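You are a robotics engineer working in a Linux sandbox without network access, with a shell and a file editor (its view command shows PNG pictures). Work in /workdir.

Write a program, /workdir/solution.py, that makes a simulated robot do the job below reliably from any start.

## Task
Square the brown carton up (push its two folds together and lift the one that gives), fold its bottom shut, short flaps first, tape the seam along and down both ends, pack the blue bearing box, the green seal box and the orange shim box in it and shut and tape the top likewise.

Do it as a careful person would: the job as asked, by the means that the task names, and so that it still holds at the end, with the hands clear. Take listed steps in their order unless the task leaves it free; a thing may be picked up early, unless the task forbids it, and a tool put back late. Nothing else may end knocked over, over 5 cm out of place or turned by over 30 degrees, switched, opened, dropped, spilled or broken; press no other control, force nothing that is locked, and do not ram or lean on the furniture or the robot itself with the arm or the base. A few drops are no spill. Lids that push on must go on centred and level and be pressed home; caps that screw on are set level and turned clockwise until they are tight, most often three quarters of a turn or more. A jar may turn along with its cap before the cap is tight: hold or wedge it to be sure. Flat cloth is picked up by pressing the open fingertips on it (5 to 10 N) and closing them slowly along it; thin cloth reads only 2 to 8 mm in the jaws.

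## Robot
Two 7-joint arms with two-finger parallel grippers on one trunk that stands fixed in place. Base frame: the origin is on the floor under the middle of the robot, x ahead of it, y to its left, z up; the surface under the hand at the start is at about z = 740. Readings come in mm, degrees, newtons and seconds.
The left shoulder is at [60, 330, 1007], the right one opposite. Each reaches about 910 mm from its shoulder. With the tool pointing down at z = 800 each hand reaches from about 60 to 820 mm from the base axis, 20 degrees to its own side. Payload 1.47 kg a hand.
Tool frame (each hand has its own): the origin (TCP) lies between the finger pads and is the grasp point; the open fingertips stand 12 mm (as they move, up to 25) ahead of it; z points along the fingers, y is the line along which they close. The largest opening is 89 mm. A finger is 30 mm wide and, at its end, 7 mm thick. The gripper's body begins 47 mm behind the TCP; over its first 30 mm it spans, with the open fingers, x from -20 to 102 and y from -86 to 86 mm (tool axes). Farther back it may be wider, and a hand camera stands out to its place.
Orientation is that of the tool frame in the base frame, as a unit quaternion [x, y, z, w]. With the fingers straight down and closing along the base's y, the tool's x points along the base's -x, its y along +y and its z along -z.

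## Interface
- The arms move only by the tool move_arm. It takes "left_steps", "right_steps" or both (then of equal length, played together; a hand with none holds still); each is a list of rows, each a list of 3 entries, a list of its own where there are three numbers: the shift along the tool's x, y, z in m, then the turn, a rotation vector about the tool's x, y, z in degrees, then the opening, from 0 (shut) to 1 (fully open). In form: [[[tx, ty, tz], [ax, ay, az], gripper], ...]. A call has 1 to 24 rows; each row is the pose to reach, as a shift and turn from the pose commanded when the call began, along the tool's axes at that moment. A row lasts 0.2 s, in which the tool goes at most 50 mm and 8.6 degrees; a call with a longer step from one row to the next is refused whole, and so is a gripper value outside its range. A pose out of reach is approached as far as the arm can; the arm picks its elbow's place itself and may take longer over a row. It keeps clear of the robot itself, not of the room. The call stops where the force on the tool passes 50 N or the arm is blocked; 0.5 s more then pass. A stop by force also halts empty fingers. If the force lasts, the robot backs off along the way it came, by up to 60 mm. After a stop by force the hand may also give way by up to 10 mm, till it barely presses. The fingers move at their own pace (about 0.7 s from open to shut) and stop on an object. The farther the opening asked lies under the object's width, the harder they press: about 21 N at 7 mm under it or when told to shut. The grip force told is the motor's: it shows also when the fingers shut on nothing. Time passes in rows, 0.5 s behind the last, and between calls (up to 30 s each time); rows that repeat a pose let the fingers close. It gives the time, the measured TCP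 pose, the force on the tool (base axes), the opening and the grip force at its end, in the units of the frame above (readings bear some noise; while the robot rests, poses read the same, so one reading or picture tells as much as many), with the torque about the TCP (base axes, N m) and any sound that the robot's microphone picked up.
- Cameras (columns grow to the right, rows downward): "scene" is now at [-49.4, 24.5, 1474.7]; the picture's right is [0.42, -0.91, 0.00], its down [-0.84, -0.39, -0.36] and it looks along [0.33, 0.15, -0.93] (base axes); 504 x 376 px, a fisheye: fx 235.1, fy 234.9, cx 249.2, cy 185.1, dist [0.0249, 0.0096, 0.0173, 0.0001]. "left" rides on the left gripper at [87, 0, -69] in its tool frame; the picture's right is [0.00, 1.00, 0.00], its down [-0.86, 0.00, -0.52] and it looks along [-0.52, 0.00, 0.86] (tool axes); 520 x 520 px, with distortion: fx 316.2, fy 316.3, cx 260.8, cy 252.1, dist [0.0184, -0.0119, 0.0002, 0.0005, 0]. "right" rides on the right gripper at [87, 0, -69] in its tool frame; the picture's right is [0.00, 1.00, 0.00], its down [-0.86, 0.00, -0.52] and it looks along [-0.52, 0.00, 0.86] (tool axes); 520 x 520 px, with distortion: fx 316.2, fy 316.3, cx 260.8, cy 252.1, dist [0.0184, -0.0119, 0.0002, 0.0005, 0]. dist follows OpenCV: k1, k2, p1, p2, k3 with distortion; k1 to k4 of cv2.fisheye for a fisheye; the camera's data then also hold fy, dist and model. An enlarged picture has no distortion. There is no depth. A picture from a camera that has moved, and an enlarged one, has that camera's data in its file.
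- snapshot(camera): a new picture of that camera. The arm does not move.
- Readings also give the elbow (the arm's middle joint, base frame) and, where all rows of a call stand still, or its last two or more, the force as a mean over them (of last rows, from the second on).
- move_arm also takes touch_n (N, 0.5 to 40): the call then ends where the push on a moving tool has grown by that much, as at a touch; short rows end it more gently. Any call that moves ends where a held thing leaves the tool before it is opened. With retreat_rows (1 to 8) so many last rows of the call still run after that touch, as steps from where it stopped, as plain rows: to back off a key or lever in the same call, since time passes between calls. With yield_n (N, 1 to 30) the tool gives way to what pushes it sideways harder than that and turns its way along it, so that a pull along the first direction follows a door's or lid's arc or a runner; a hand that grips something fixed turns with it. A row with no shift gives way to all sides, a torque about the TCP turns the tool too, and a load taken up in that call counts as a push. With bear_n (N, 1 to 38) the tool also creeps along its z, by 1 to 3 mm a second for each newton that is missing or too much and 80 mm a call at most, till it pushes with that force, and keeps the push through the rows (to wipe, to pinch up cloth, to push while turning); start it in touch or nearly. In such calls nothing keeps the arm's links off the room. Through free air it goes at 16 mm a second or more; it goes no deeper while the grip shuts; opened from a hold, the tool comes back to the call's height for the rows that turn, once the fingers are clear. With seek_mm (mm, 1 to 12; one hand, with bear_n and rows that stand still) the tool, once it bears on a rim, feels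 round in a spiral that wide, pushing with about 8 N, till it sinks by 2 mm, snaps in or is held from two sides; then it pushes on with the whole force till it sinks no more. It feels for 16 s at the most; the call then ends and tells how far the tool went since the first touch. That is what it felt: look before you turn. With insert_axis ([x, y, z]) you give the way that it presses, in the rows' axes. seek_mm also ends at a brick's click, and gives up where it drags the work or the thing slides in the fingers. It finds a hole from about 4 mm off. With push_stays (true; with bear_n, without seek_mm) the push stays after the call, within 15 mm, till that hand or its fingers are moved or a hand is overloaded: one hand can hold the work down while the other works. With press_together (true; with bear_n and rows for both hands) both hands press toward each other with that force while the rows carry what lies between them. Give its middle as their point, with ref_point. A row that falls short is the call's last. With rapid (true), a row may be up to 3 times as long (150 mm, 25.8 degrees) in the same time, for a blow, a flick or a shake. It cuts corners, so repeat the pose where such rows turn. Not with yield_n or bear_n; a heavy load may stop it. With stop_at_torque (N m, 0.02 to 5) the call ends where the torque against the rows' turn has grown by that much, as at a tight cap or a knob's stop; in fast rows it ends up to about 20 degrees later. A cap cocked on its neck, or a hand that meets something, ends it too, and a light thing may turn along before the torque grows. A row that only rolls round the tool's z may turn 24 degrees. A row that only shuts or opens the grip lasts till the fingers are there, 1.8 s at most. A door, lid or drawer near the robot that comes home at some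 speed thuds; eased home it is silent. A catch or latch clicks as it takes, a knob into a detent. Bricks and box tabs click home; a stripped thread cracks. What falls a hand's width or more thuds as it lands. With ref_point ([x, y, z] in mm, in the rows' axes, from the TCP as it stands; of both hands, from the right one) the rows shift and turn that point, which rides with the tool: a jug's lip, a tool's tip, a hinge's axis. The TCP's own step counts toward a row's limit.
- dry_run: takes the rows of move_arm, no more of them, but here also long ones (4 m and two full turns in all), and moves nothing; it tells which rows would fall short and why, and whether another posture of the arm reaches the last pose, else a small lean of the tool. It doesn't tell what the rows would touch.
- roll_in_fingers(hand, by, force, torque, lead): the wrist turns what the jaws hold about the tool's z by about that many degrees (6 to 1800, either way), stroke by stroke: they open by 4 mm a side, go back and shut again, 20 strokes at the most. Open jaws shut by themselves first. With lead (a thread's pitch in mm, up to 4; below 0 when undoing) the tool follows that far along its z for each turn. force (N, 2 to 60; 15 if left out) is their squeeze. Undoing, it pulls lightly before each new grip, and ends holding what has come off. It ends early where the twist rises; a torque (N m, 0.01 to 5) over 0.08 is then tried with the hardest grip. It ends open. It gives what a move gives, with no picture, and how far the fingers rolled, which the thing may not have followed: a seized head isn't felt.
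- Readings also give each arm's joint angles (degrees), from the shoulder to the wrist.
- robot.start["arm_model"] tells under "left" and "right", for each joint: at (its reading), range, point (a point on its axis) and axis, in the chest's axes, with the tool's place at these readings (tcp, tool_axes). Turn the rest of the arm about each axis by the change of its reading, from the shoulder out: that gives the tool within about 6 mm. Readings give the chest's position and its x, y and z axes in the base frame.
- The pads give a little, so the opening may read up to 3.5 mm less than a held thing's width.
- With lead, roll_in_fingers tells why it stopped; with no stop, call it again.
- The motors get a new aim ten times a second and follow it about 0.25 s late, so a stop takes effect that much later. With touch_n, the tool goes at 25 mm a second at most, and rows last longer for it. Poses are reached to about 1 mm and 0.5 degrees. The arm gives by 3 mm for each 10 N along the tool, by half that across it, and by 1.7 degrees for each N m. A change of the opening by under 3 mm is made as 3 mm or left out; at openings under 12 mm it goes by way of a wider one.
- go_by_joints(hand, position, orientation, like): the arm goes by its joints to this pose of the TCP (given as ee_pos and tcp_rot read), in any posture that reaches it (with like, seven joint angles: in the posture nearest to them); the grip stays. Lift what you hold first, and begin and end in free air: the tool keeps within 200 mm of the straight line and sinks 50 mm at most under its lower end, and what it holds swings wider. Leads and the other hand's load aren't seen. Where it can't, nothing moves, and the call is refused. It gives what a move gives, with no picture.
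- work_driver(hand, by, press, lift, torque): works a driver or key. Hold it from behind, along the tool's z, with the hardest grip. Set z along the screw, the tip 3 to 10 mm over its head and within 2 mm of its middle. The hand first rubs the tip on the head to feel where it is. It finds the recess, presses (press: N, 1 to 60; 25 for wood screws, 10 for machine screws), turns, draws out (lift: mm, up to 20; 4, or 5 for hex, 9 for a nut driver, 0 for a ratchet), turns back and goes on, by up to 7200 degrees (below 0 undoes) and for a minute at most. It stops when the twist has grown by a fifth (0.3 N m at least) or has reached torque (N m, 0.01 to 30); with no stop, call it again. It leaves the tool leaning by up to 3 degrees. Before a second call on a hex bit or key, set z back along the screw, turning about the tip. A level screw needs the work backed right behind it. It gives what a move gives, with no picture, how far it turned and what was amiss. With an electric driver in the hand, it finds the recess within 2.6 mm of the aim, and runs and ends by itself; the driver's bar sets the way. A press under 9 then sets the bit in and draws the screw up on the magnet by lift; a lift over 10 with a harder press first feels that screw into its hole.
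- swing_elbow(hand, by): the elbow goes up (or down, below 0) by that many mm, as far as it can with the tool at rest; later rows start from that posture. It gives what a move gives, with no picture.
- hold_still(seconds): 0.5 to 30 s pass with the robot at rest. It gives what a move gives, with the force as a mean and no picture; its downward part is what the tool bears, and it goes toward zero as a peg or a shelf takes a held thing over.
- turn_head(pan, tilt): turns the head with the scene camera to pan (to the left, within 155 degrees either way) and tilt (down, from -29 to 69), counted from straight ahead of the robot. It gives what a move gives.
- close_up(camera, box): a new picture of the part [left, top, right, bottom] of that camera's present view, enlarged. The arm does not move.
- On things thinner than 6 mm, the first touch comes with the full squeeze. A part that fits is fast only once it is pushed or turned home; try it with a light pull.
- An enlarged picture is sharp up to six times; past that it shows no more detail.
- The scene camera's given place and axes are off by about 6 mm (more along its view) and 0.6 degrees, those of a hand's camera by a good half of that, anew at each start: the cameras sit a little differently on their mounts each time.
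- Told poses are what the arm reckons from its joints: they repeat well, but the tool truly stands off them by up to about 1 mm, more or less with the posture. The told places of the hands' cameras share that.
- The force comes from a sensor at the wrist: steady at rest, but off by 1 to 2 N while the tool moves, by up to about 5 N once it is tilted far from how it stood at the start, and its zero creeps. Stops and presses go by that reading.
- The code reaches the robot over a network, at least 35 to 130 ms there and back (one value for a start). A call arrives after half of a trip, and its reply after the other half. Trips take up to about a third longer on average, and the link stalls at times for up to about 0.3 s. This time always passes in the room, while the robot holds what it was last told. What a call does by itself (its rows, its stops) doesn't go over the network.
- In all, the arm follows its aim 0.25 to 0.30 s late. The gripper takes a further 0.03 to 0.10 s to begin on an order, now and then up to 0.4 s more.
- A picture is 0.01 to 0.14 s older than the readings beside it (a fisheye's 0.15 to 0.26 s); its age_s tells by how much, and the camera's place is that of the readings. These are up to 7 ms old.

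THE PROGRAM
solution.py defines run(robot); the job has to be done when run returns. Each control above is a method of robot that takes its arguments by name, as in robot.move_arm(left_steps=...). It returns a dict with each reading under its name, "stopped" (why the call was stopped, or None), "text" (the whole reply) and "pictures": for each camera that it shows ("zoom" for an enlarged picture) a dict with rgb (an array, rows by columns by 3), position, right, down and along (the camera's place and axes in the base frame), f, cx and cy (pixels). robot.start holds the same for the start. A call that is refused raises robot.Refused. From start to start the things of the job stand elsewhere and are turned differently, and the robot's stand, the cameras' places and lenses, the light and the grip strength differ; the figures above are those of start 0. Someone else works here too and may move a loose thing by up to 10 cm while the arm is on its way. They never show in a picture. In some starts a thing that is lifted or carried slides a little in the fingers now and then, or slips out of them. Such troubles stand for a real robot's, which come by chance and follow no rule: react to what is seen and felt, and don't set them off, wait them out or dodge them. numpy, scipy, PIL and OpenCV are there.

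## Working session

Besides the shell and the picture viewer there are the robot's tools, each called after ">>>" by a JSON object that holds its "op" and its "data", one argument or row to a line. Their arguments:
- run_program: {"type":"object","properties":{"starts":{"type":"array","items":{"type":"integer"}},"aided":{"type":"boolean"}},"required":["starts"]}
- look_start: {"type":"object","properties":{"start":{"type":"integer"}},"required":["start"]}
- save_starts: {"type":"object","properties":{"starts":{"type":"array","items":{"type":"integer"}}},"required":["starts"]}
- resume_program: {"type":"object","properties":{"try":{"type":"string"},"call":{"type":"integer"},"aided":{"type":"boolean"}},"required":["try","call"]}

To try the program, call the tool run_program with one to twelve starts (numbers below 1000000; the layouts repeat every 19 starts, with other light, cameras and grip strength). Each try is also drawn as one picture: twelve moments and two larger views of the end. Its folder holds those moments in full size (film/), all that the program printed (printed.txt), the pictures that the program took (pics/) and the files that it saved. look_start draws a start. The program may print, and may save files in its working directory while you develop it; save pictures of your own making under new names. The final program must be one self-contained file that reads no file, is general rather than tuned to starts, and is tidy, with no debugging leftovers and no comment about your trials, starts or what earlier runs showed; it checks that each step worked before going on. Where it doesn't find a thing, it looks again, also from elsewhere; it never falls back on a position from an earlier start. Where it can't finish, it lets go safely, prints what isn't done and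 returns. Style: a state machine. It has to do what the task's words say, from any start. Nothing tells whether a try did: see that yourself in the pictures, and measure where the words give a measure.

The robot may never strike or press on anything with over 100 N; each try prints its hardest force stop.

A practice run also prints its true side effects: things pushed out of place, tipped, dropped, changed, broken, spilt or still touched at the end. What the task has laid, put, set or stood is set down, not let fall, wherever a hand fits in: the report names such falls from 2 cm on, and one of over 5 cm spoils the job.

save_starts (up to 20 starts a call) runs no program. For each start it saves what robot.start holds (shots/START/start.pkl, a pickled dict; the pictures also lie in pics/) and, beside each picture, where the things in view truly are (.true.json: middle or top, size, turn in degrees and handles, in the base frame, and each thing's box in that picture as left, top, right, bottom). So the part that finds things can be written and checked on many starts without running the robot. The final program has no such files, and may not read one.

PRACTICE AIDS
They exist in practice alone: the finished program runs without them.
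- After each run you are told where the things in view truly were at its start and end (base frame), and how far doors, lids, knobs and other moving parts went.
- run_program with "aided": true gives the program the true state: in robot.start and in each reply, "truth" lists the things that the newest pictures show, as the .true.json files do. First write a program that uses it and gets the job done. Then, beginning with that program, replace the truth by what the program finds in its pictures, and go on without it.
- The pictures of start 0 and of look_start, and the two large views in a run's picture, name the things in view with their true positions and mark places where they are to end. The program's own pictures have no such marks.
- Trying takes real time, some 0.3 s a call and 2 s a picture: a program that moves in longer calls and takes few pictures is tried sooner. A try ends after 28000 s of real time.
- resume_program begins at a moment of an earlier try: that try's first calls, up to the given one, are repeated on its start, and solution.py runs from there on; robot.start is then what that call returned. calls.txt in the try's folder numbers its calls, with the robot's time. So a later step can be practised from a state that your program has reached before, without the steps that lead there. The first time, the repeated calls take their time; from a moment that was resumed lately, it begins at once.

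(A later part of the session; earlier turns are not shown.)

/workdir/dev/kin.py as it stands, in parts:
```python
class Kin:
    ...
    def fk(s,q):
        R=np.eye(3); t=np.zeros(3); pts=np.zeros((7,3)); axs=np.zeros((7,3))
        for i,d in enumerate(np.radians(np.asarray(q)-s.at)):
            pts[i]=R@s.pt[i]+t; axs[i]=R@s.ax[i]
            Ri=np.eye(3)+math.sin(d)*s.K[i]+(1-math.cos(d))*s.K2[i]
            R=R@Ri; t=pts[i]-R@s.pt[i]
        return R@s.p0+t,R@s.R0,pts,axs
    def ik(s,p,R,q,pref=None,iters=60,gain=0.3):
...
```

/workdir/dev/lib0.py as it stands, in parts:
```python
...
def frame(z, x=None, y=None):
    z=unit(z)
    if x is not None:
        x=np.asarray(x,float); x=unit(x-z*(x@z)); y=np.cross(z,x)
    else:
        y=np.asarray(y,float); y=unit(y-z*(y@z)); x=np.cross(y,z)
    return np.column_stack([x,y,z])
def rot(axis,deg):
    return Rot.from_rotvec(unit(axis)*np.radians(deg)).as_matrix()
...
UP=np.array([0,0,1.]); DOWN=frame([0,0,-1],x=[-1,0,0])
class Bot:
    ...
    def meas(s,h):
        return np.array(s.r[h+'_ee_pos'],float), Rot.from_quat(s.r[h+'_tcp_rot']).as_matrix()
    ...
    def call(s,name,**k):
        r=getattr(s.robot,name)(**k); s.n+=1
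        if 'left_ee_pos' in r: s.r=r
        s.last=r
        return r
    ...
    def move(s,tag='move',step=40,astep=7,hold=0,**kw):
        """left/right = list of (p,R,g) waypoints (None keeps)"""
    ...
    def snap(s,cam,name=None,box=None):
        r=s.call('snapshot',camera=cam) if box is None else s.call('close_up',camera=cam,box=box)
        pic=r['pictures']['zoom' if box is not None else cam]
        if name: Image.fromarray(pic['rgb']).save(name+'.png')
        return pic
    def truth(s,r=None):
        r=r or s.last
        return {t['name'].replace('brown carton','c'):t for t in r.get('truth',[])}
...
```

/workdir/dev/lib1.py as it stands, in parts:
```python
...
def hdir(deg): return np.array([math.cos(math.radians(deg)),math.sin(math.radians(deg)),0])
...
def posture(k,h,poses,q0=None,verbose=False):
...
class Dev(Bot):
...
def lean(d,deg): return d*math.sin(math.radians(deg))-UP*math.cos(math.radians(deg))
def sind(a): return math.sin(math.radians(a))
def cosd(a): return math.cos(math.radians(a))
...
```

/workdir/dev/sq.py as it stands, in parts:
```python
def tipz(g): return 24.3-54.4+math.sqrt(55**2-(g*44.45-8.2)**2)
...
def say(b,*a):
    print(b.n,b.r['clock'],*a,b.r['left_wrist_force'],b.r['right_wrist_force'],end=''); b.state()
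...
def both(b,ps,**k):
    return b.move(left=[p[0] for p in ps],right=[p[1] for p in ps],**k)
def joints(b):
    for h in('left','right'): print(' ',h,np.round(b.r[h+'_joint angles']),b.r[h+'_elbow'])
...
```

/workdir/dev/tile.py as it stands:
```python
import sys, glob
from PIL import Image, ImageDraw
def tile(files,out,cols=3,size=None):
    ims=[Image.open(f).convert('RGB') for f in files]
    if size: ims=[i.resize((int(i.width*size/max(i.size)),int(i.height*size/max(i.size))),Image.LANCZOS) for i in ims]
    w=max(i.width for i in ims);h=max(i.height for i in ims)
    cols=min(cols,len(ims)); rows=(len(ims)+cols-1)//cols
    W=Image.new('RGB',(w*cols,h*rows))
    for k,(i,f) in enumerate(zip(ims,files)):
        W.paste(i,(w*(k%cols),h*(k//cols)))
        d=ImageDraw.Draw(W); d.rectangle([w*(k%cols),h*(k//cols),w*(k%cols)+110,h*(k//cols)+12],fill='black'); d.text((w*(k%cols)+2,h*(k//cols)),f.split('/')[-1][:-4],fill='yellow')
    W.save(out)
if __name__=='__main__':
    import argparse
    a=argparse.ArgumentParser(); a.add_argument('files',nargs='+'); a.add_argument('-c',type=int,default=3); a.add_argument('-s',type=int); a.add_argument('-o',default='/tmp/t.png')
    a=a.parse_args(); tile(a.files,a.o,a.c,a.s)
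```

>>> {"op": "resume_program", "data": {
  "try": "014_start14",
  "call": 16,
  "aided": true
}}

```text
start 14: the program ran to its end; ended at 60 s after 10 calls; force stops 0; side effects: none; picture: runs/015_start14/film.png
truly, at the start (base frame, mm): brown carton middle [520.0, -17.0, 742.0], turned -88.0 degrees; blue bearing box middle [411.0, 273.0, 758.0], turned 81.0 degrees; brown carton inside top [478.0, -19.0, 818.0], turned -88.0 degrees; green seal box middle [598.0, 271.0, 750.0], turned 84.0 degrees; orange shim box middle [378.0, 175.0, 752.0], turned 175.0 degrees; brown carton back wall middle [526.0, -167.0, 751.0], turned to 178.0 degrees (shut 90.0, open 0.0); brown carton back top flap middle [612.0, -164.0, 751.0], turned to 0.0 degrees (shut 90.0, open 0.0); brown carton back bottom flap middle [440.0, -171.0, 751.0], turned to 0.0 degrees (shut 90.0, open 0.0); brown carton front top flap middle [606.0, -14.0, 742.0], turned to 0.0 degrees (shut 90.0, open 0.0); brown carton left wall middle [518.0, 18.0, 748.0], turned to 2.0 degrees (shut 90.0, open 0.0); brown carton front bottom flap middle [433.0, -21.0, 742.0], turned to 0.0 degrees (shut 90.0, open 0.0); brown carton left top flap middle [601.0, 21.0, 748.0], turned to 0.0 degrees (shut 90.0, open 0.0); brown carton left bottom flap middle [436.0, 14.0, 748.0], turned to 0.0 degrees (shut 90.0, open 0.0); carton leaflet middle [822.0, -24.0, 873.0], turned -75.0 degrees; red tape gun middle [534.0, -492.0, 769.0], turned 1.0 degrees
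truly, at the end (base frame, mm): brown carton middle [404.0, -40.0, 864.0], turned -90.0 degrees; blue bearing box middle [411.0, 273.0, 758.0], turned 81.0 degrees; brown carton inside top [481.0, -40.0, 906.0], turned -90.0 degrees; green seal box middle [598.0, 271.0, 750.0], turned 84.0 degrees; orange shim box middle [378.0, 175.0, 752.0], turned 175.0 degrees; brown carton left wall middle [481.0, 72.0, 864.0], turned to 89.7 degrees (shut 90.0, open 0.0); brown carton right wall middle [481.0, -152.0, 864.0], turned to 89.7 degrees (shut 90.0, open 0.0); brown carton left bottom flap middle [481.0, 72.0, 946.0], turned to 0.0 degrees (shut 90.0, open 0.0); brown carton right bottom flap middle [481.0, -152.0, 946.0], turned to -0.0 degrees (shut 90.0, open 0.0); brown carton right top flap middle [481.0, -152.0, 782.0], turned to -0.0 degrees (shut 90.0, open 0.0); brown carton left top flap middle [481.0, 72.0, 782.0], turned to 0.0 degrees (shut 90.0, open 0.0); brown carton back wall middle [558.0, -40.0, 864.0], turned to 90.3 degrees (shut 90.0, open 0.0); brown carton back bottom flap middle [558.0, -40.0, 950.0], turned to 0.0 degrees (shut 90.0, open 0.0); brown carton front bottom flap middle [404.0, -40.0, 950.0], turned to 0.1 degrees (shut 90.0, open 0.0); brown carton back top flap middle [557.0, -40.0, 778.0], turned to 0.7 degrees (shut 90.0, open 0.0); brown carton front top flap middle [404.0, -40.0, 778.0], turned to 0.2 degrees (shut 90.0, open 0.0)
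truly, parts that move: brown carton back wall turns from 90 (shut) to 0 (open) degrees: 178 at the start, 45.8 to 178 on the way, 90.3 at the end; brown carton back top flap turns from 90 (shut) to 0 (open) degrees: 0 at the start, 0 to 0.9 on the way, 0.7 at the end; brown carton back bottom flap turns from 90 (shut) to 0 (open) degrees: 0 at the start, 0 to 0 on the way, 0 at the end; brown carton front top flap turns from 90 (shut) to 0 (open) degrees: 0 at the start, 0 to 0.2 on the way, 0.2 at the end; brown carton left wall turns from 90 (shut) to 0 (open) degrees: 2 at the start, 2 to 134.2 on the way, 89.7 at the end; brown carton front bottom flap turns from 90 (shut) to 0 (open) degrees: 0 at the start, 0 to 0.1 on the way, 0.1 at the end; brown carton left top flap turns from 90 (shut) to 0 (open) degrees: 0 at the start, 0 to 0 on the way, 0 at the end; brown carton left bottom flap turns from 90 (shut) to 0 (open) degrees: 0 at the start, 0 to 0 on the way, 0 at the end
2 45.9 pre [1.3, -0.2, -0.4] [-0.1, -0.1, 0.0]  S  lw=84 ([521, -13, 742], -88.0, 0)
  left [  9.  10.  12. 139. 135.  22. -31.] [155.9, 304.0, 1286.9]
  right [  8.   9.   5. 141. 118.  28. -23.] [157.1, -313.1, 1288.0]
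4 49.1 clamped [0.1, 6.3, -0.4] [1.2, -6.6, 2.0]  S  lw=89 ([522, -19, 742], -87.0, 0)
5 52.3 half [-0.8, 7.3, -1.6] [0.9, -7.8, 0.3]  S  lw=90 ([448, -30, 839], -89.0, 45)
6 55.3 turned [-1.8, 6.5, -1.5] [0.6, -7.5, -0.3]  S  lw=90 ([405, -39, 874], -90.0, 91)
  left [ -2.  38.  15.  91.  33.  92. 108.] [280.9, 324.0, 1207.0]
  right [  1.  36.   1.  91.  33. 100.  98.] [275.0, -325.1, 1213.1]
7 56.9 down [-2.0, 7.7, -1.1] [-0.5, -8.1, 3.0]  S  bT=1 lw=90 ([405, -40, 865], -90.0, 90)
9 59.7 free [-2.1, -0.8, -1.0] [0.2, 0.3, 0.1]  S  bT=1 lw=90 ([404, -40, 864], -90.0, 90)
```

```bash
cd /workdir/dev; cat > fl.py <<'E'
def flap_pose(H,d,f,r,gap=0,g=0.3,lam=None):
    """fingertips on the outer face of a flap hinged at H that folds toward d"""
    lam=np.interp(f,[0,60,135],[25,18,8]) if lam is None else lam
    R=frame(lean(d,lam),x=-d)
    n=-d*cosd(f)+UP*sind(f); e=d*sind(f)+UP*cosd(f)
    mid=H+e*r+n*(1.5+gap+14*abs(n@R[:,0]))
    return (mid-R[:,2]*tipz(g),R,g)
E
cat > e2.py <<'E'
def run(robot):
    b=Dev(robot); b.quiet=True
    u=hdir(-90); C=np.array([481,-40,912.]); b.snap('scene')
    P=lambda f,gap=0,r=48:[flap_pose(C-d*111.5,d,f,r,gap) for d in(u,-u)]
    both(b,[P(0,25)]); say(b,'pre')
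    cur=0
    for top in(45,90,110,125,140):
        both(b,[P(f) for f in np.linspace(cur,top,6)],step=10,hold=3); say(b,'at',top)
        both(b,[P(f,2) for f in np.linspace(top,max(top-70,-5),8)],step=10,hold=3); say(b,'back')
        cur=max(top-70,0)
    b.snap('scene',box=[170,70,350,250])
E
./mk.sh lib0.py kin.py cam.py model.py lib1.py sq.py fl.py e2.py
```

```text
(no output)
```

>>> {"op": "resume_program", "data": {
  "try": "015_start14",
  "call": 26,
  "aided": true
}}

```text
start 14: the program ran to its end; ended at 95 s after 13 calls; force stops 0; side effects: none; picture: runs/016_start14/film.png
truly, at the start (base frame, mm): brown carton middle [520.0, -17.0, 742.0], turned -88.0 degrees; blue bearing box middle [411.0, 273.0, 758.0], turned 81.0 degrees; brown carton inside top [478.0, -19.0, 818.0], turned -88.0 degrees; green seal box middle [598.0, 271.0, 750.0], turned 84.0 degrees; orange shim box middle [378.0, 175.0, 752.0], turned 175.0 degrees; brown carton back wall middle [526.0, -167.0, 751.0], turned to 178.0 degrees (shut 90.0, open 0.0); brown carton back top flap middle [612.0, -164.0, 751.0], turned to 0.0 degrees (shut 90.0, open 0.0); brown carton back bottom flap middle [440.0, -171.0, 751.0], turned to 0.0 degrees (shut 90.0, open 0.0); brown carton front top flap middle [606.0, -14.0, 742.0], turned to 0.0 degrees (shut 90.0, open 0.0); brown carton left wall middle [518.0, 18.0, 748.0], turned to 2.0 degrees (shut 90.0, open 0.0); brown carton front bottom flap middle [433.0, -21.0, 742.0], turned to 0.0 degrees (shut 90.0, open 0.0); brown carton left top flap middle [601.0, 21.0, 748.0], turned to 0.0 degrees (shut 90.0, open 0.0); brown carton left bottom flap middle [436.0, 14.0, 748.0], turned to 0.0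 degrees (shut 90.0, open 0.0); carton leaflet middle [822.0, -24.0, 873.0], turned -75.0 degrees; red tape gun middle [534.0, -492.0, 769.0], turned 1.0 degrees
truly, at the end (base frame, mm): brown carton middle [403.0, -40.0, 864.0], turned -89.0 degrees; blue bearing box middle [411.0, 273.0, 758.0], turned 81.0 degrees; brown carton inside top [480.0, -38.0, 906.0], turned -89.0 degrees; green seal box middle [598.0, 271.0, 750.0], turned 84.0 degrees; orange shim box middle [378.0, 175.0, 752.0], turned 175.0 degrees; brown carton left bottom flap middle [477.0, 36.0, 921.0], turned to 70.1 degrees (shut 90.0, open 0.0); brown carton right bottom flap middle [482.0, -116.0, 921.0], turned to 71.0 degrees (shut 90.0, open 0.0); brown carton left wall middle [478.0, 72.0, 864.0], turned to 88.6 degrees (shut 90.0, open 0.0); brown carton right wall middle [482.0, -152.0, 864.0], turned to 88.6 degrees (shut 90.0, open 0.0); brown carton back bottom flap middle [557.0, -40.0, 950.0], turned to 0.0 degrees (shut 90.0, open 0.0); brown carton front bottom flap middle [403.0, -40.0, 950.0], turned to 0.1 degrees (shut 90.0, open 0.0); brown carton back wall middle [557.0, -40.0, 864.0], turned to 91.4 degrees (shut 90.0, open 0.0); brown carton left top flap middle [478.0, 72.0, 782.0], turned to 0.0 degrees (shut 90.0, open 0.0); brown carton right top flap middle [482.0, -152.0, 782.0], turned to -0.0 degrees (shut 90.0, open 0.0); brown carton back top flap middle [556.0, -40.0, 778.0], turned to 0.4 degrees (shut 90.0, open 0.0); brown carton front top flap middle [404.0, -40.0, 778.0], turned to 1.2 degrees (shut 90.0, open 0.0)
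truly, parts that move: brown carton back wall turns from 90 (shut) to 0 (open) degrees: 178 at the start, 89.8 to 178 on the way, 91.4 at the end; brown carton back top flap turns from 90 (shut) to 0 (open) degrees: 0 at the start, 0 to 1 on the way, 0.4 at the end; brown carton back bottom flap turns from 90 (shut) to 0 (open) degrees: 0 at the start, 0 to 0 on the way, 0 at the end; brown carton front top flap turns from 90 (shut) to 0 (open) degrees: 0 at the start, 0 to 1.2 on the way, 1.2 at the end; brown carton left wall turns from 90 (shut) to 0 (open) degrees: 2 at the start, 2 to 90.2 on the way, 88.6 at the end; brown carton front bottom flap turns from 90 (shut) to 0 (open) degrees: 0 at the start, 0 to 0.1 on the way, 0.1 at the end; brown carton left top flap turns from 90 (shut) to 0 (open) degrees: 0 at the start, 0 to 0 on the way, 0 at the end; brown carton left bottom flap turns from 90 (shut) to 0 (open) degrees: 0 at the start, 0 to 132.1 on the way, 70.1 at the end
2 62.2 pre [0.0, 0.0, -0.9] [0.1, -0.2, 0.1]  S  bT=1 lw=90 ([404, -40, 864], -90.0, 90)
3 65.0 at 45 [-0.4, 3.7, 0.0] [1.0, -4.3, 0.3]  S  bT=1 lB=42 lw=90 rB=42 ([405, -41, 864], -90.0, 90)
4 67.8 back [0.0, -0.3, -0.6] [0.3, 0.4, 0.1]  S  bT=1 lB=19 lw=89 rB=19 ([404, -41, 864], -90.0, 90)
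5 71.2 at 90 [-0.5, 1.4, 4.5] [0.0, -2.0, 5.3]  S  bT=1 lB=79 lw=89 rB=78 ([405, -40, 864], -89.0, 90)
6 75.0 back [-0.1, -0.3, -0.6] [0.2, 0.1, 0.4]  S  bT=1 fT=1 lB=40 lw=89 rB=40 ([404, -40, 864], -89.0, 90)
7 78.4 at 110 [0.6, 0.2, 3.8] [0.4, -1.1, 5.6]  S  bT=1 fT=1 lB=101 lw=89 rB=101 ([404, -40, 864], -89.0, 90)
8 81.8 back [-0.3, -0.3, -0.6] [0.2, 0.1, 0.0]  S  bT=1 fT=1 lB=52 lw=89 rB=52 ([404, -40, 864], -89.0, 90)
9 85.2 at 125 [0.2, 0.2, 4.0] [0.8, -0.2, 5.7]  S  bT=1 fT=1 lB=117 lw=88 rB=118 ([404, -40, 864], -89.0, 90)
10 88.5 back [-0.1, -0.3, -0.5] [0.4, 0.4, 0.1]  S  fT=1 lB=61 lw=88 rB=62 ([403, -40, 864], -89.0, 90)
11 91.9 at 140 [0.6, -0.8, 4.5] [0.8, 1.1, 5.3]  S  bT=1 fT=1 lB=132 lw=88 rB=134 ([404, -40, 864], -89.0, 90)
12 94.7 back [-0.4, -0.1, -0.5] [0.3, 0.1, 0.0]  S  fT=1 lB=70 lw=89 rB=71 ([403, -40, 864], -89.0, 90)
```

```bash
cd /workdir/dev; sed -i 's/np.interp(f,\[0,60,135\],\[25,18,8\])/np.interp(f,[0,60,135,170],[25,18,8,0])/' fl.py; cat > e2.py <<'E'
def run(robot):
    b=Dev(robot); b.quiet=True
    u=hdir(-89); C=np.array([480,-40,912.]); b.snap('scene')
    P=lambda f,gap=0,r=50:[flap_pose(C-d*111.5,d,f,r,gap) for d in(u,-u)]
    cur=70
    for top in(147,155,165,175,185):
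        both(b,[P(f) for f in np.linspace(cur,top,8)],step=10,hold=3); say(b,'at',top)
        F=np.linalg.norm(b.r['right_wrist_force'])
        both(b,[P(f,2) for f in np.linspace(top,65,8)],step=10,hold=3); say(b,'back')
        if F>9: break
E
./mk.sh lib0.py kin.py cam.py model.py lib1.py sq.py fl.py e2.py
```

```text
(no output)
```

>>> {"op": "resume_program", "data": {
  "try": "016_start14",
  "call": 39,
  "aided": true
}}

```text
start 14: the program ran to its end; ended at 131 s after 11 calls; force stops 0; side effects: none; picture: runs/017_start14/film.png
truly, at the start (base frame, mm): brown carton middle [520.0, -17.0, 742.0], turned -88.0 degrees; blue bearing box middle [411.0, 273.0, 758.0], turned 81.0 degrees; brown carton inside top [478.0, -19.0, 818.0], turned -88.0 degrees; green seal box middle [598.0, 271.0, 750.0], turned 84.0 degrees; orange shim box middle [378.0, 175.0, 752.0], turned 175.0 degrees; brown carton back wall middle [526.0, -167.0, 751.0], turned to 178.0 degrees (shut 90.0, open 0.0); brown carton back top flap middle [612.0, -164.0, 751.0], turned to 0.0 degrees (shut 90.0, open 0.0); brown carton back bottom flap middle [440.0, -171.0, 751.0], turned to 0.0 degrees (shut 90.0, open 0.0); brown carton front top flap middle [606.0, -14.0, 742.0], turned to 0.0 degrees (shut 90.0, open 0.0); brown carton left wall middle [518.0, 18.0, 748.0], turned to 2.0 degrees (shut 90.0, open 0.0); brown carton front bottom flap middle [433.0, -21.0, 742.0], turned to 0.0 degrees (shut 90.0, open 0.0); brown carton left top flap middle [601.0, 21.0, 748.0], turned to 0.0 degrees (shut 90.0, open 0.0); brown carton left bottom flap middle [436.0, 14.0, 748.0], turned to 0.0 degrees (shut 90.0, open 0.0); carton leaflet middle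 [822.0, -24.0, 873.0], turned -75.0 degrees; red tape gun middle [534.0, -492.0, 769.0], turned 1.0 degrees
truly, at the end (base frame, mm): brown carton middle [400.0, -42.0, 864.0], turned -87.0 degrees; blue bearing box middle [411.0, 273.0, 758.0], turned 81.0 degrees; brown carton inside top [477.0, -38.0, 906.0], turned -87.0 degrees; green seal box middle [598.0, 271.0, 750.0], turned 84.0 degrees; orange shim box middle [378.0, 175.0, 752.0], turned 175.0 degrees; brown carton right bottom flap middle [481.0, -115.0, 900.0], turned to 101.7 degrees (shut 90.0, open 0.0); brown carton left bottom flap middle [472.0, 34.0, 901.0], turned to 101.4 degrees (shut 90.0, open 0.0); brown carton right wall middle [482.0, -152.0, 864.0], turned to 88.3 degrees (shut 90.0, open 0.0); brown carton left wall middle [472.0, 71.0, 864.0], turned to 88.3 degrees (shut 90.0, open 0.0); brown carton back bottom flap middle [554.0, -39.0, 950.0], turned to 0.0 degrees (shut 90.0, open 0.0); brown carton front bottom flap middle [400.0, -42.0, 950.0], turned to 0.1 degrees (shut 90.0, open 0.0); brown carton back wall middle [554.0, -39.0, 864.0], turned to 91.7 degrees (shut 90.0, open 0.0); brown carton right top flap middle [482.0, -152.0, 782.0], turned to -0.0 degrees (shut 90.0, open 0.0); brown carton left top flap middle [472.0, 71.0, 782.0], turned to -0.0 degrees (shut 90.0, open 0.0); brown carton back top flap middle [553.0, -39.0, 778.0], turned to 0.5 degrees (shut 90.0, open 0.0); brown carton front top flap middle [401.0, -42.0, 778.0], turned to 1.0 degrees (shut 90.0, open 0.0)
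truly, parts that move: brown carton back wall turns from 90 (shut) to 0 (open) degrees: 178 at the start, 90.3 to 178 on the way, 91.7 at the end; brown carton back top flap turns from 90 (shut) to 0 (open) degrees: 0 at the start, 0 to 1 on the way, 0.5 at the end; brown carton back bottom flap turns from 90 (shut) to 0 (open) degrees: 0 at the start, 0 to 0 on the way, 0 at the end; brown carton front top flap turns from 90 (shut) to 0 (open) degrees: 0 at the start, 0 to 1.2 on the way, 1 at the end; brown carton left wall turns from 90 (shut) to 0 (open) degrees: 2 at the start, 2 to 89.7 on the way, 88.3 at the end; brown carton front bottom flap turns from 90 (shut) to 0 (open) degrees: 0 at the start, 0 to 0.1 on the way, 0.1 at the end; brown carton left top flap turns from 90 (shut) to 0 (open) degrees: 0 at the start, 0 to 0 on the way, -0 at the end; brown carton left bottom flap turns from 90 (shut) to 0 (open) degrees: 0 at the start, 0 to 172 on the way, 101.4 at the end
2 97.6 at 147 [0.4, -1.7, 4.0] [0.6, 1.4, 4.3]  S  fT=1 lB=140 lw=88 rB=144 ([403, -40, 864], -89.0, 90)
3 100.6 back [-0.5, -0.2, -0.3] [0.1, 0.1, 0.3]  S  fT=1 lB=77 lw=89 rB=78 ([402, -41, 864], -89.0, 90)
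4 103.4 at 155 [-0.5, -1.8, 3.5] [0.6, 2.6, 3.1]  S  bT=1 fT=1 lB=150 lw=89 rB=152 ([403, -40, 864], -89.0, 90)
5 106.4 back [-0.2, -0.5, -0.5] [0.1, 0.1, 0.1]  S  fT=1 lB=83 lw=89 rB=84 ([402, -41, 864], -88.0, 90)
6 109.8 at 165 [-0.4, -2.2, 2.4] [0.6, 2.3, 3.4]  S  fT=1 lB=162 lw=89 rB=163 ([402, -41, 864], -88.0, 90)
7 113.7 back [-0.5, 0.0, -0.8] [0.4, -0.2, 0.0]  S  fT=1 lB=91 lw=89 rB=92 ([401, -42, 864], -88.0, 90)
8 118.0 at 175 [0.7, -5.0, 1.8] [0.4, 5.3, 4.0]  S  fT=1 lB=172 lw=89 rB=172 ([401, -42, 864], -88.0, 90)
9 122.2 back [-0.4, -0.2, -0.3] [0.9, 0.1, -0.2]  S  fT=1 lB=98 lw=89 rB=98 ([401, -42, 864], -88.0, 90)
10 126.4 at 185 [1.1, -17.4, 4.7] [-0.8, 18.8, 7.0]  S  fT=1 lB=172 lw=88 rB=172 ([400, -42, 864], -87.0, 90)
11 130.6 back [0.0, 0.1, -0.8] [0.6, -0.1, -0.6]  S  fT=1 lB=101 lw=88 rB=102 ([400, -42, 864], -87.0, 90)
```

```bash
cd /workdir/dev; cat > e2.py <<'E'
def gun(b):
    t=b.truth().get('red tape gun'); print('  gun',t and (t['centre'],t['yaw'],t['tilt'],t['handles']),b.r['right_ee_pos'],b.r['right_wrist_force'],b.r['right_moment'],b.r['right_width'],b.r['right_gripper_force'])
def run(robot):
    b=Dev(robot); b.quiet=True
    b.move(left=[(b.P['left']+UP*90,)],right=[(b.P['right']+UP*90,)])
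    a=hdir(1); l=np.cross(a,UP); O=np.array([534,-492,769.])
    G=O-a*45+l*19; R=frame(-UP,x=-a)
    b.move(right=[(b.P['right']*[1,0,1]+[0,-350,0],)])
    b.move(right=[(G+UP*120,R,0.6)],hold=2); joints(b)
    b.snap('scene'); gun(b)
    b.move(right=[(G,)],step=15); gun(b)
    b.move(right=[(G,None,0)],hold=3); gun(b); b.holding=True
    for dz in(3,8,15,30,80):
        b.move(right=[(G+UP*dz,)],step=4,hold=2); gun(b)
    b.call('hold_still',seconds=10); gun(b)
    b.snap('right')
E
./mk.sh lib0.py kin.py cam.py model.py lib1.py sq.py fl.py e2.py
```

```text
(no output)
```

>>> {"op": "resume_program", "data": {
  "try": "017_start14",
  "call": 46,
  "aided": true
}}

```text
start 14: the program ran to its end; ended at 145 s after 13 calls; force stops 0; side effects: sp gun is still touched; picture: runs/018_start14/film.png
truly, at the start (base frame, mm): brown carton middle [520.0, -17.0, 742.0], turned -88.0 degrees; blue bearing box middle [411.0, 273.0, 758.0], turned 81.0 degrees; brown carton inside top [478.0, -19.0, 818.0], turned -88.0 degrees; green seal box middle [598.0, 271.0, 750.0], turned 84.0 degrees; orange shim box middle [378.0, 175.0, 752.0], turned 175.0 degrees; brown carton back wall middle [526.0, -167.0, 751.0], turned to 178.0 degrees (shut 90.0, open 0.0); brown carton back top flap middle [612.0, -164.0, 751.0], turned to 0.0 degrees (shut 90.0, open 0.0); brown carton back bottom flap middle [440.0, -171.0, 751.0], turned to 0.0 degrees (shut 90.0, open 0.0); brown carton front top flap middle [606.0, -14.0, 742.0], turned to 0.0 degrees (shut 90.0, open 0.0); brown carton left wall middle [518.0, 18.0, 748.0], turned to 2.0 degrees (shut 90.0, open 0.0); brown carton front bottom flap middle [433.0, -21.0, 742.0], turned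 to 0.0 degrees (shut 90.0, open 0.0); brown carton left top flap middle [601.0, 21.0, 748.0], turned to 0.0 degrees (shut 90.0, open 0.0); brown carton left bottom flap middle [436.0, 14.0, 748.0], turned to 0.0 degrees (shut 90.0, open 0.0); carton leaflet middle [822.0, -24.0, 873.0], turned -75.0 degrees; red tape gun middle [534.0, -492.0, 769.0], turned 1.0 degrees
truly, at the end (base frame, mm): brown carton middle [401.0, -42.0, 864.0], turned -88.0 degrees; blue bearing box middle [411.0, 273.0, 758.0], turned 81.0 degrees; brown carton inside top [477.0, -39.0, 906.0], turned -88.0 degrees; green seal box middle [598.0, 271.0, 750.0], turned 84.0 degrees; orange shim box middle [378.0, 175.0, 752.0], turned 175.0 degrees; red tape gun middle [540.0, -494.0, 830.0], turned 1.0 degrees; brown carton left bottom flap middle [474.0, 34.0, 908.0], turned to 90.9 degrees (shut 90.0, open 0.0); brown carton back bottom flap middle [554.0, -38.0, 950.0], turned to 0.0 degrees (shut 90.0, open 0.0); brown carton front bottom flap middle [401.0, -42.0, 950.0], turned to 0.1 degrees (shut 90.0, open 0.0); brown carton left wall middle [474.0, 72.0, 864.0], turned to 89.2 degrees (shut 90.0, open 0.0); brown carton right bottom flap middle [481.0, -114.0, 907.0], turned to 91.8 degrees (shut 90.0, open 0.0); brown carton back wall middle [554.0, -38.0, 864.0], turned to 90.8 degrees (shut 90.0, open 0.0); brown carton right wall middle [482.0, -152.0, 864.0], turned to 89.2 degrees (shut 90.0, open 0.0); brown carton left top flap middle [474.0, 72.0, 782.0], turned to -0.0 degrees (shut 90.0, open 0.0); brown carton back top flap middle [554.0, -38.0, 778.0], turned to 0.4 degrees (shut 90.0, open 0.0); brown carton front top flap middle [401.0, -42.0, 778.0], turned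 to 1.1 degrees (shut 90.0, open 0.0)
truly, parts that move: brown carton back wall turns from 90 (shut) to 0 (open) degrees: 178 at the start, 90.8 to 178 on the way, 90.8 at the end; brown carton back top flap turns from 90 (shut) to 0 (open) degrees: 0 at the start, 0 to 0.7 on the way, 0.4 at the end; brown carton back bottom flap turns from 90 (shut) to 0 (open) degrees: 0 at the start, 0 to 0 on the way, 0 at the end; brown carton front top flap turns from 90 (shut) to 0 (open) degrees: 0 at the start, 0 to 1.2 on the way, 1.1 at the end; brown carton left wall turns from 90 (shut) to 0 (open) degrees: 2 at the start, 2 to 89.2 on the way, 89.2 at the end; brown carton front bottom flap turns from 90 (shut) to 0 (open) degrees: 0 at the start, 0 to 0.1 on the way, 0.1 at the end; brown carton left top flap turns from 90 (shut) to 0 (open) degrees: 0 at the start, 0 to 0 on the way, -0 at the end; brown carton left bottom flap turns from 90 (shut) to 0 (open) degrees: 0 at the start, 0 to 162.5 on the way, 90.9 at the end
  left [  4.  -1.  25. 108.  17.  66. 114.] [100.0, 304.9, 1301.1]
  right [-14.   5.  -9. 124.   1.  51. 155.] [134.0, -357.0, 1293.8]
  gun ([534.0, -492.0, 769.0], 1.0, 0, [[441.0, -512.0, 769.0]]) [490.9, -512.4, 890.6] [0.3, 0.0, 0.7] [-0.01, 0.08, 0.01] 52.8 0.1
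  gun ([534.0, -492.0, 769.0], 1.0, 0, [[441.0, -512.0, 769.0]]) [491.0, -513.0, 771.2] [0.3, -0.2, 0.3] [0.01, 0.06, 0.01] 52.8 0.0
  gun ([534.0, -494.0, 769.0], 2.0, 0, [[441.0, -515.0, 769.0]]) [490.5, -512.8, 770.4] [0.8, 0.7, 0.5] [0.02, 0.23, 0.05] 22.0 28.0
  gun ([534.0, -495.0, 770.0], 2.0, 1, [[441.0, -515.0, 772.0]]) [490.3, -513.5, 772.5] [0.3, 0.0, -3.8] [-0.12, 0.31, 0.0] 22.0 28.1
  gun ([534.0, -495.0, 776.0], 1.0, 1, [[441.0, -515.0, 777.0]]) [490.0, -513.3, 778.0] [0.4, 0.1, -3.9] [-0.11, 0.35, 0.01] 22.0 27.9
  gun ([535.0, -495.0, 782.0], 1.0, 1, [[442.0, -515.0, 785.0]]) [490.7, -513.7, 784.8] [0.3, 0.1, -4.0] [-0.12, 0.35, 0.01] 22.0 27.9
  gun ([535.0, -495.0, 797.0], 1.0, 2, [[442.0, -515.0, 801.0]]) [490.5, -513.1, 800.2] [0.5, 0.1, -4.3] [-0.12, 0.38, 0.0] 22.0 27.4
  gun ([536.0, -494.0, 846.0], 1.0, 5, [[444.0, -514.0, 854.0]]) [491.0, -513.0, 850.4] [0.5, 0.2, -4.0] [-0.12, 0.37, 0.0] 22.0 27.5
  gun ([540.0, -494.0, 830.0], 1.0, 26, [[457.0, -514.0, 871.0]]) [490.7, -512.9, 850.4] [0.1, 0.3, -3.1] [-0.14, 0.23, 0.02] 22.0 27.8
```

```bash
cd /workdir; python3 dev/tile.py runs/018_start14/pics/*_right.png runs/018_start14/film/11* -c 3; ls runs/018_start14/pics
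```

```text
075_scene.json
075_scene.png
087_right.json
087_right.png
```

View /tmp/t.png

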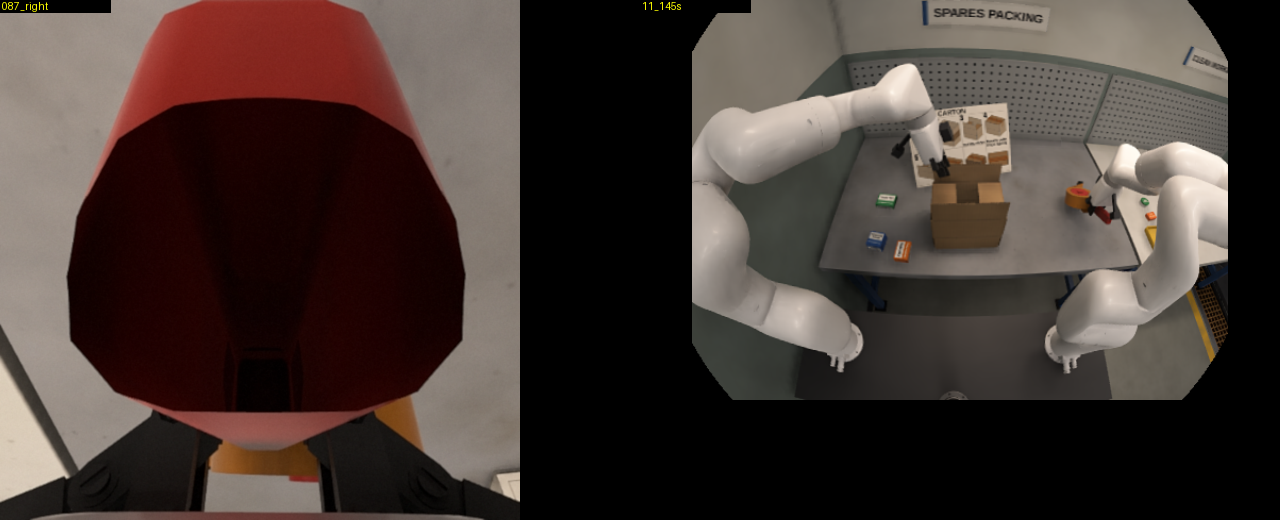

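```bash
cd /workdir/dev; cat > gun.py <<'E'
GX=-42
def gun_pose(c,t,phi,psi=0,cam=1):
    """tool pose with the roller's middle at c, travel t, lean phi"""
    a=-UP*cosd(phi)-t*sind(phi); l=t*cosd(phi)-UP*sind(phi); s=np.cross(a,l)
    R=frame(s*cosd(psi)+a*sind(psi),x=a*cam)
    return c-a*(141-GX)-l*33,R
E
cat > t.py <<'E'
exec(''.join(open(f).read() for f in 'lib0.py kin.py cam.py model.py lib1.py sq.py gun.py'.split()))
import pickle
st=pickle.load(open('../shots/14/start.pkl','rb'))
K={h:Kin(st,h) for h in('left','right')}
for xc,yc,zt in((480,-20,918),(480,-20,845)):
  for az in(135,150,165,180):
    t=hdir(az); C=np.array([xc,yc,zt*1.])
    for cam in(1,-1):
      path=[gun_pose(C+t*x+UP*z,t,phi,0,cam) for x,z,phi in((-125,-55,-15),(-125,0,-5),(-100,12,5),(0,12,15),(110,12,30),(125,0,50),(125,-55,55))]
      q=posture(K['right'],'right',path)
      print(zt,az,cam)
      if q is None: continue
      for j,(p,R) in enumerate(path):
        q,e=K['right'].ik(p,R,q)
        if j in(0,6) and (cam==1 or j==0): print('  ',np.round(q),round(e,1),np.round(K['right'].fk(q)[2][3]),np.round(K['right'].fk(q)[2][5]))
E
python3 t.py
```

```text
918 135 1
   [  4.   4.  -1. 133. 129.  60.  47.] 0.0 [ 133. -326. 1296.] [ 422. -311. 1096.]
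   [-19. -98.  92. 134. 175.  18.  48.] 0.0 [-197. -186.  964.] [ 72.  39. 978.]
918 135 -1
   [ 15.  32. -21. 123. -48. -80.  42.] 0.0 [ 255. -298. 1230.] [ 474. -363.  964.]
918 150 1
   [  -4.   43.    1.   99.  -69.  -73. -129.] 0.0 [ 297. -346. 1187.] [ 572. -358.  969.]
   [ -39.  -63.  103.  161.    9.  -79. -175.] 0.0 [-114. -122. 1129.] [ 192. -139.  957.]
918 150 -1
   [118. -94. -92. 121. -47.   1. -33.] 0.0 [ 244. -563.  983.] [ 485. -308.  980.]
918 165 1
   [ 10.  29.  -8. 101. 105.  78.  64.] 0.0 [ 245. -305. 1239.] [ 558. -296. 1081.]
   [ 28. -37.  35. 174. 161.  59. -24.] 0.0 [ -81. -372. 1266.] [ 131. -182. 1060.]
918 165 -1
   [   4.   28.    0.  101.  102.   76. -116.] 0.0 [ 245. -318. 1240.] [ 558. -297. 1081.]
918 180 1
   [ 7. 42. -0. 81. 94. 85. 72.] 0.0 [ 292. -303. 1192.] [ 620. -267. 1072.]
   [ 16. -41.  13. 180. 115.  79. -15.] 0.0 [ -91. -362. 1261.] [ 175. -267. 1053.]
918 180 -1
845 135 1
   [  18.   45.  -23.  121.  -42.  -89. -142.] 0.0 [ 296. -277. 1181.] [ 471. -360.  888.]
   [ 142.   79.  -64.  145.   34.  -53. -175.] 0.0 [-139. -112. 1040.] [171. -60. 884.]
845 135 -1
   [ 20.  46. -26. 120. -41. -90.  40.] 0.0 [ 296. -269. 1178.] [ 472. -362.  889.]
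845 150 1
845 150 -1
845 165 1
   [  4.  36.   0. 101. 104.  77.  56.] 0.0 [ 275. -317. 1213.] [ 565. -298. 1015.]
   [ 21. -12.  36. 174. 162.  77. -43.] 0.0 [  31. -308. 1302.] [ 154. -188.  996.]
845 165 -1
   [ 128. -103.  -90.  106.  -23.   22.  -65.] 0.0 [ 277. -523.  939.] [ 541. -292.  945.]
845 180 1
   [ 7. 48. -0. 81. 94. 85. 66.] 0.0 [ 313. -301. 1162.] [ 625. -267. 1006.]
   [ 14. -12.  10. 176. 114.  86. -40.] 0.0 [  48. -323. 1304.] [ 204. -267.  995.]
845 180 -1
   [-35. 115. 107.  84. -39.  49. -58.] 0.0 [ 311. -445.  896.] [ 612. -267.  936.]
```

```bash
cd /workdir/dev; cat >> fl.py <<'E'
def on_face(c,n,R,g,gap=0):
    """fingertips touching the plane through c with normal n, their middle over c"""
    reach=13.5*abs(n@R[:,0])+(g*44.45+5)*abs(n@R[:,1])
    return (c+n*(gap+reach)-R[:,2]*tipz(g),R,g)
def long_pose(C,d,f,twist,gap=0,r=56):
    dd=rot(UP,twist)@d
    R=frame(lean(dd,22),x=-dd)
    n=-d*cosd(f)+UP*sind(f); e=d*sind(f)+UP*cosd(f)
    return on_face(C-d*76.5+e*r+n*1.5,n,R,0,gap)
E
cat > e2.py <<'E'
def run(robot):
    b=Dev(robot); b.quiet=True; b.snap('scene')
    u=hdir(-88); v=np.cross(UP,u); C=np.array([477,-39,912.])
    P=lambda f,gap=0:[long_pose(C,d,f,45,gap) for d in(-v,v)]
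    b.move(left=[(b.P['left']+UP*110,)],right=[(b.P['right']+UP*110,)])
    both(b,[[(p+UP*70,R,g) for p,R,g in P(0,25)],P(0,25)]); say(b,'pre'); joints(b)
    for seq in((0,10,20,30,45),(55,65,75),(82,88),(92,),(96,),(100,)):
        both(b,[P(f) for f in seq],step=10,hold=3); say(b,seq[-1])
        if b.r['left_wrist_force'][2]>10: break
    b.snap('scene',box=[190,90,330,230])
    both(b,[P(f,3) for f in (85,70,55,40,30)],step=10,hold=3); say(b,'back')
    b.snap('scene',box=[190,90,330,230])
E
./mk.sh lib0.py kin.py cam.py model.py lib1.py sq.py fl.py gun.py e2.py
```

```text
(no output)
```

>>> {"op": "resume_program", "data": {
  "try": "017_start14",
  "call": 46,
  "aided": true
}}

```text
start 14: the program ran to its end; ended at 135 s after 12 calls; force stops 0; side effects: none; picture: runs/019_start14/film.png
truly, at the start (base frame, mm): brown carton middle [520.0, -17.0, 742.0], turned -88.0 degrees; blue bearing box middle [411.0, 273.0, 758.0], turned 81.0 degrees; brown carton inside top [478.0, -19.0, 818.0], turned -88.0 degrees; green seal box middle [598.0, 271.0, 750.0], turned 84.0 degrees; orange shim box middle [378.0, 175.0, 752.0], turned 175.0 degrees; brown carton back wall middle [526.0, -167.0, 751.0], turned to 178.0 degrees (shut 90.0, open 0.0); brown carton back top flap middle [612.0, -164.0, 751.0], turned to 0.0 degrees (shut 90.0, open 0.0); brown carton back bottom flap middle [440.0, -171.0, 751.0], turned to 0.0 degrees (shut 90.0, open 0.0); brown carton front top flap middle [606.0, -14.0, 742.0], turned to 0.0 degrees (shut 90.0, open 0.0); brown carton left wall middle [518.0, 18.0, 748.0], turned to 2.0 degrees (shut 90.0, open 0.0); brown carton front bottom flap middle [433.0, -21.0, 742.0], turned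 to 0.0 degrees (shut 90.0, open 0.0); brown carton left top flap middle [601.0, 21.0, 748.0], turned to 0.0 degrees (shut 90.0, open 0.0); brown carton left bottom flap middle [436.0, 14.0, 748.0], turned to 0.0 degrees (shut 90.0, open 0.0); carton leaflet middle [822.0, -24.0, 873.0], turned -75.0 degrees; red tape gun middle [534.0, -492.0, 769.0], turned 1.0 degrees
truly, at the end (base frame, mm): brown carton middle [407.0, -37.0, 864.0], turned -93.0 degrees; blue bearing box middle [411.0, 273.0, 758.0], turned 81.0 degrees; green seal box middle [598.0, 271.0, 750.0], turned 84.0 degrees; orange shim box middle [378.0, 175.0, 752.0], turned 175.0 degrees; brown carton back bottom flap middle [531.0, -42.0, 936.0], turned to 50.8 degrees (shut 90.0, open 0.0); brown carton front bottom flap middle [436.0, -39.0, 936.0], turned to 50.6 degrees (shut 90.0, open 0.0); brown carton left bottom flap middle [487.0, 33.0, 908.0], turned to 90.9 degrees (shut 90.0, open 0.0); brown carton right bottom flap middle [480.0, -114.0, 907.0], turned to 91.6 degrees (shut 90.0, open 0.0); brown carton back wall middle [560.0, -43.0, 864.0], turned to 89.5 degrees (shut 90.0, open 0.0); brown carton left wall middle [489.0, 71.0, 864.0], turned to 90.5 degrees (shut 90.0, open 0.0); brown carton right wall middle [479.0, -152.0, 864.0], turned to 90.5 degrees (shut 90.0, open 0.0); brown carton front top flap middle [407.0, -38.0, 778.0], turned to 0.3 degrees (shut 90.0, open 0.0); brown carton back top flap middle [560.0, -43.0, 778.0], turned to 1.3 degrees (shut 90.0, open 0.0); brown carton left top flap middle [489.0, 71.0, 782.0], turned to -0.0 degrees (shut 90.0, open 0.0); brown carton right top flap middle [478.0, -152.0, 782.0], turned to -0.0 degrees (shut 90.0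, open 0.0); carton leaflet middle [822.0, -24.0, 873.0], turned -75.0 degrees
truly, parts that move: brown carton back wall turns from 90 (shut) to 0 (open) degrees: 178 at the start, 88.8 to 178 on the way, 89.5 at the end; brown carton back top flap turns from 90 (shut) to 0 (open) degrees: 0 at the start, 0 to 2.7 on the way, 1.3 at the end; brown carton back bottom flap turns from 90 (shut) to 0 (open) degrees: 0 at the start, 0 to 90.4 on the way, 50.8 at the end; brown carton front top flap turns from 90 (shut) to 0 (open) degrees: 0 at the start, -1 to 1.1 on the way, 0.3 at the end; brown carton left wall turns from 90 (shut) to 0 (open) degrees: 2 at the start, 2 to 91.2 on the way, 90.5 at the end; brown carton front bottom flap turns from 90 (shut) to 0 (open) degrees: 0 at the start, 0 to 90.4 on the way, 50.6 at the end; brown carton left top flap turns from 90 (shut) to 0 (open) degrees: 0 at the start, 0 to 0 on the way, -0 at the end; brown carton left bottom flap turns from 90 (shut) to 0 (open) degrees: 0 at the start, 0 to 91.3 on the way, 90.9 at the end
      left hand out of reach, approached as far as the arm can: row 7 (row 7: the arm is stretched; short by 8.0 mm and 2.0 degrees)
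3 118.0 pre [-1.0, -0.4, -0.7] [0.4, 0.0, 0.0]  S  fT=1 lB=91 lw=89 rB=92 ([401, -42, 864], -88.0, 90)
  left [ 20.  56.  25.  19.   2. 109.  85.] [306.0, 214.8, 1130.1]
  right [  9. -35.  27. 137.  24.  55. 157.] [-73.1, -326.0, 1272.8]
4 122.4 45 [3.8, 0.4, 1.5] [-4.3, 0.5, 1.1]  S  bB=46 bT=1 fB=40 fT=1 lB=91 lw=91 rB=92 ([406, -38, 864], -93.0, 90)
5 124.6 75 [3.8, 0.6, 3.9] [-5.3, -1.0, 6.1]  S  bB=72 bT=1 fB=68 lB=91 lw=90 rB=92 ([407, -37, 864], -93.0, 90)
6 126.2 88 [2.7, 0.2, 4.0] [-3.7, 0.5, 6.1]  S  bB=85 bT=2 fB=83 lB=91 lw=90 rB=92 ([408, -37, 864], -93.0, 90)
7 127.6 92 [2.0, 0.6, 3.8] [-2.7, -0.9, 6.5]  S  bB=88 bT=2 fB=88 lB=91 lw=90 rB=92 ([408, -37, 864], -93.0, 90)
8 129.0 96 [2.0, 1.0, 6.5] [-2.7, 0.1, 7.9]  S  bB=90 bT=2 fB=90 lB=91 lw=90 rB=92 ([408, -37, 864], -93.0, 90)
9 130.4 100 [2.1, 2.1, 10.4] [-3.8, -1.0, 13.2]  S  bB=90 bT=3 fB=90 fT=-1 lB=91 lw=90 rB=92 ([409, -37, 864], -93.0, 90)
11 134.5 back [-0.5, 0.0, -0.6] [0.3, 0.3, 0.3]  S  bB=51 bT=1 fB=51 lB=91 lw=90 rB=92 ([407, -37, 864], -93.0, 90)
```

```bash
cd /workdir/dev; cat >> gun.py <<'E'
def gunstate(b,snap=False):
    if snap: b.snap('scene')
    t=b.truth().get('red tape gun'); p,R=b.meas('right')
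    if not t: return
    c=R.T@(np.array(t['centre'])-p); h=R.T@(np.array(t['handles'][0])-p); d=c-h
    print('  gun in tool: centre',np.round(c),'psi %.1f spin %.1f'%(math.degrees(math.atan2(d[2],d[0])),math.degrees(math.atan2(d[1],d[0]))+12.1),b.r['right_wrist_force'],b.r['right_moment'],b.r['right_width'])
def pick_gun(b,O,a):
    l=np.cross(a,UP); G=O+a*GX+l*19; R=frame(-UP,x=a)
    b.move(right=[(G+UP*200,frame(-UP,x=l))])
    b.move(right=[(G+UP*60,R,0.6)],hold=1)
    b.move(right=[(G,)],step=15,hold=1)
    b.move(right=[(G,None,0)],hold=3); b.holding=True
    W=G-R[:,2]*200
    path=[]
    for r in np.linspace(0,90,7)[1:]:
        Rr=rot(a,r)@R
        path.append((W+UP*(25 if r<20 else 30)+Rr[:,2]*200,Rr))
    b.move(right=path,step=48,astep=8)
    b.move(right=[(b.P['right']+UP*100,rot(-l,90)@b.R['right'])])
def hold_flaps(b,C,t,x=55,deep=3):
    R=frame(lean(-t,25),x=t); c=C+t*x
    b.move(left=[(b.P['left']+UP*50,)],right=[(b.P['right']+UP*50,)])
    b.move(right=[(b.P['right']+[0,-150,0],)])
    b.move(left=[on_face(c,UP,R,0.75,90),on_face(c,UP,R,0.75,50)])
    b.move(left=[on_face(c,UP,R,0.75,30),on_face(c,UP,R,0.65,15),on_face(c,UP,R,0.55,3),on_face(c,UP,R,0.55,-deep)],step=4,hold=2)
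E
cat > e2.py <<'E'
def run(robot):
    b=Dev(robot); b.quiet=True; b.snap('scene')
    t=hdir(87); C=np.array([483.5,-40,916.])
    hold_flaps(b,C,t); say(b,'held'); print(b.r['left_ee_pos'],b.P['left'])
    pick_gun(b,np.array([534,-492,769.]),hdir(1)); gunstate(b,True); joints(b)
    p,R=gun_pose(C-t*175-UP*55,t,-25)
    b.move(right=[(p+UP*40,R),(p,R)],hold=2); gunstate(b,True); joints(b)
    b.snap('scene',box=[200,70,400,270])
E
./mk.sh lib0.py kin.py cam.py model.py lib1.py sq.py fl.py gun.py e2.py
```

```text
(no output)
```

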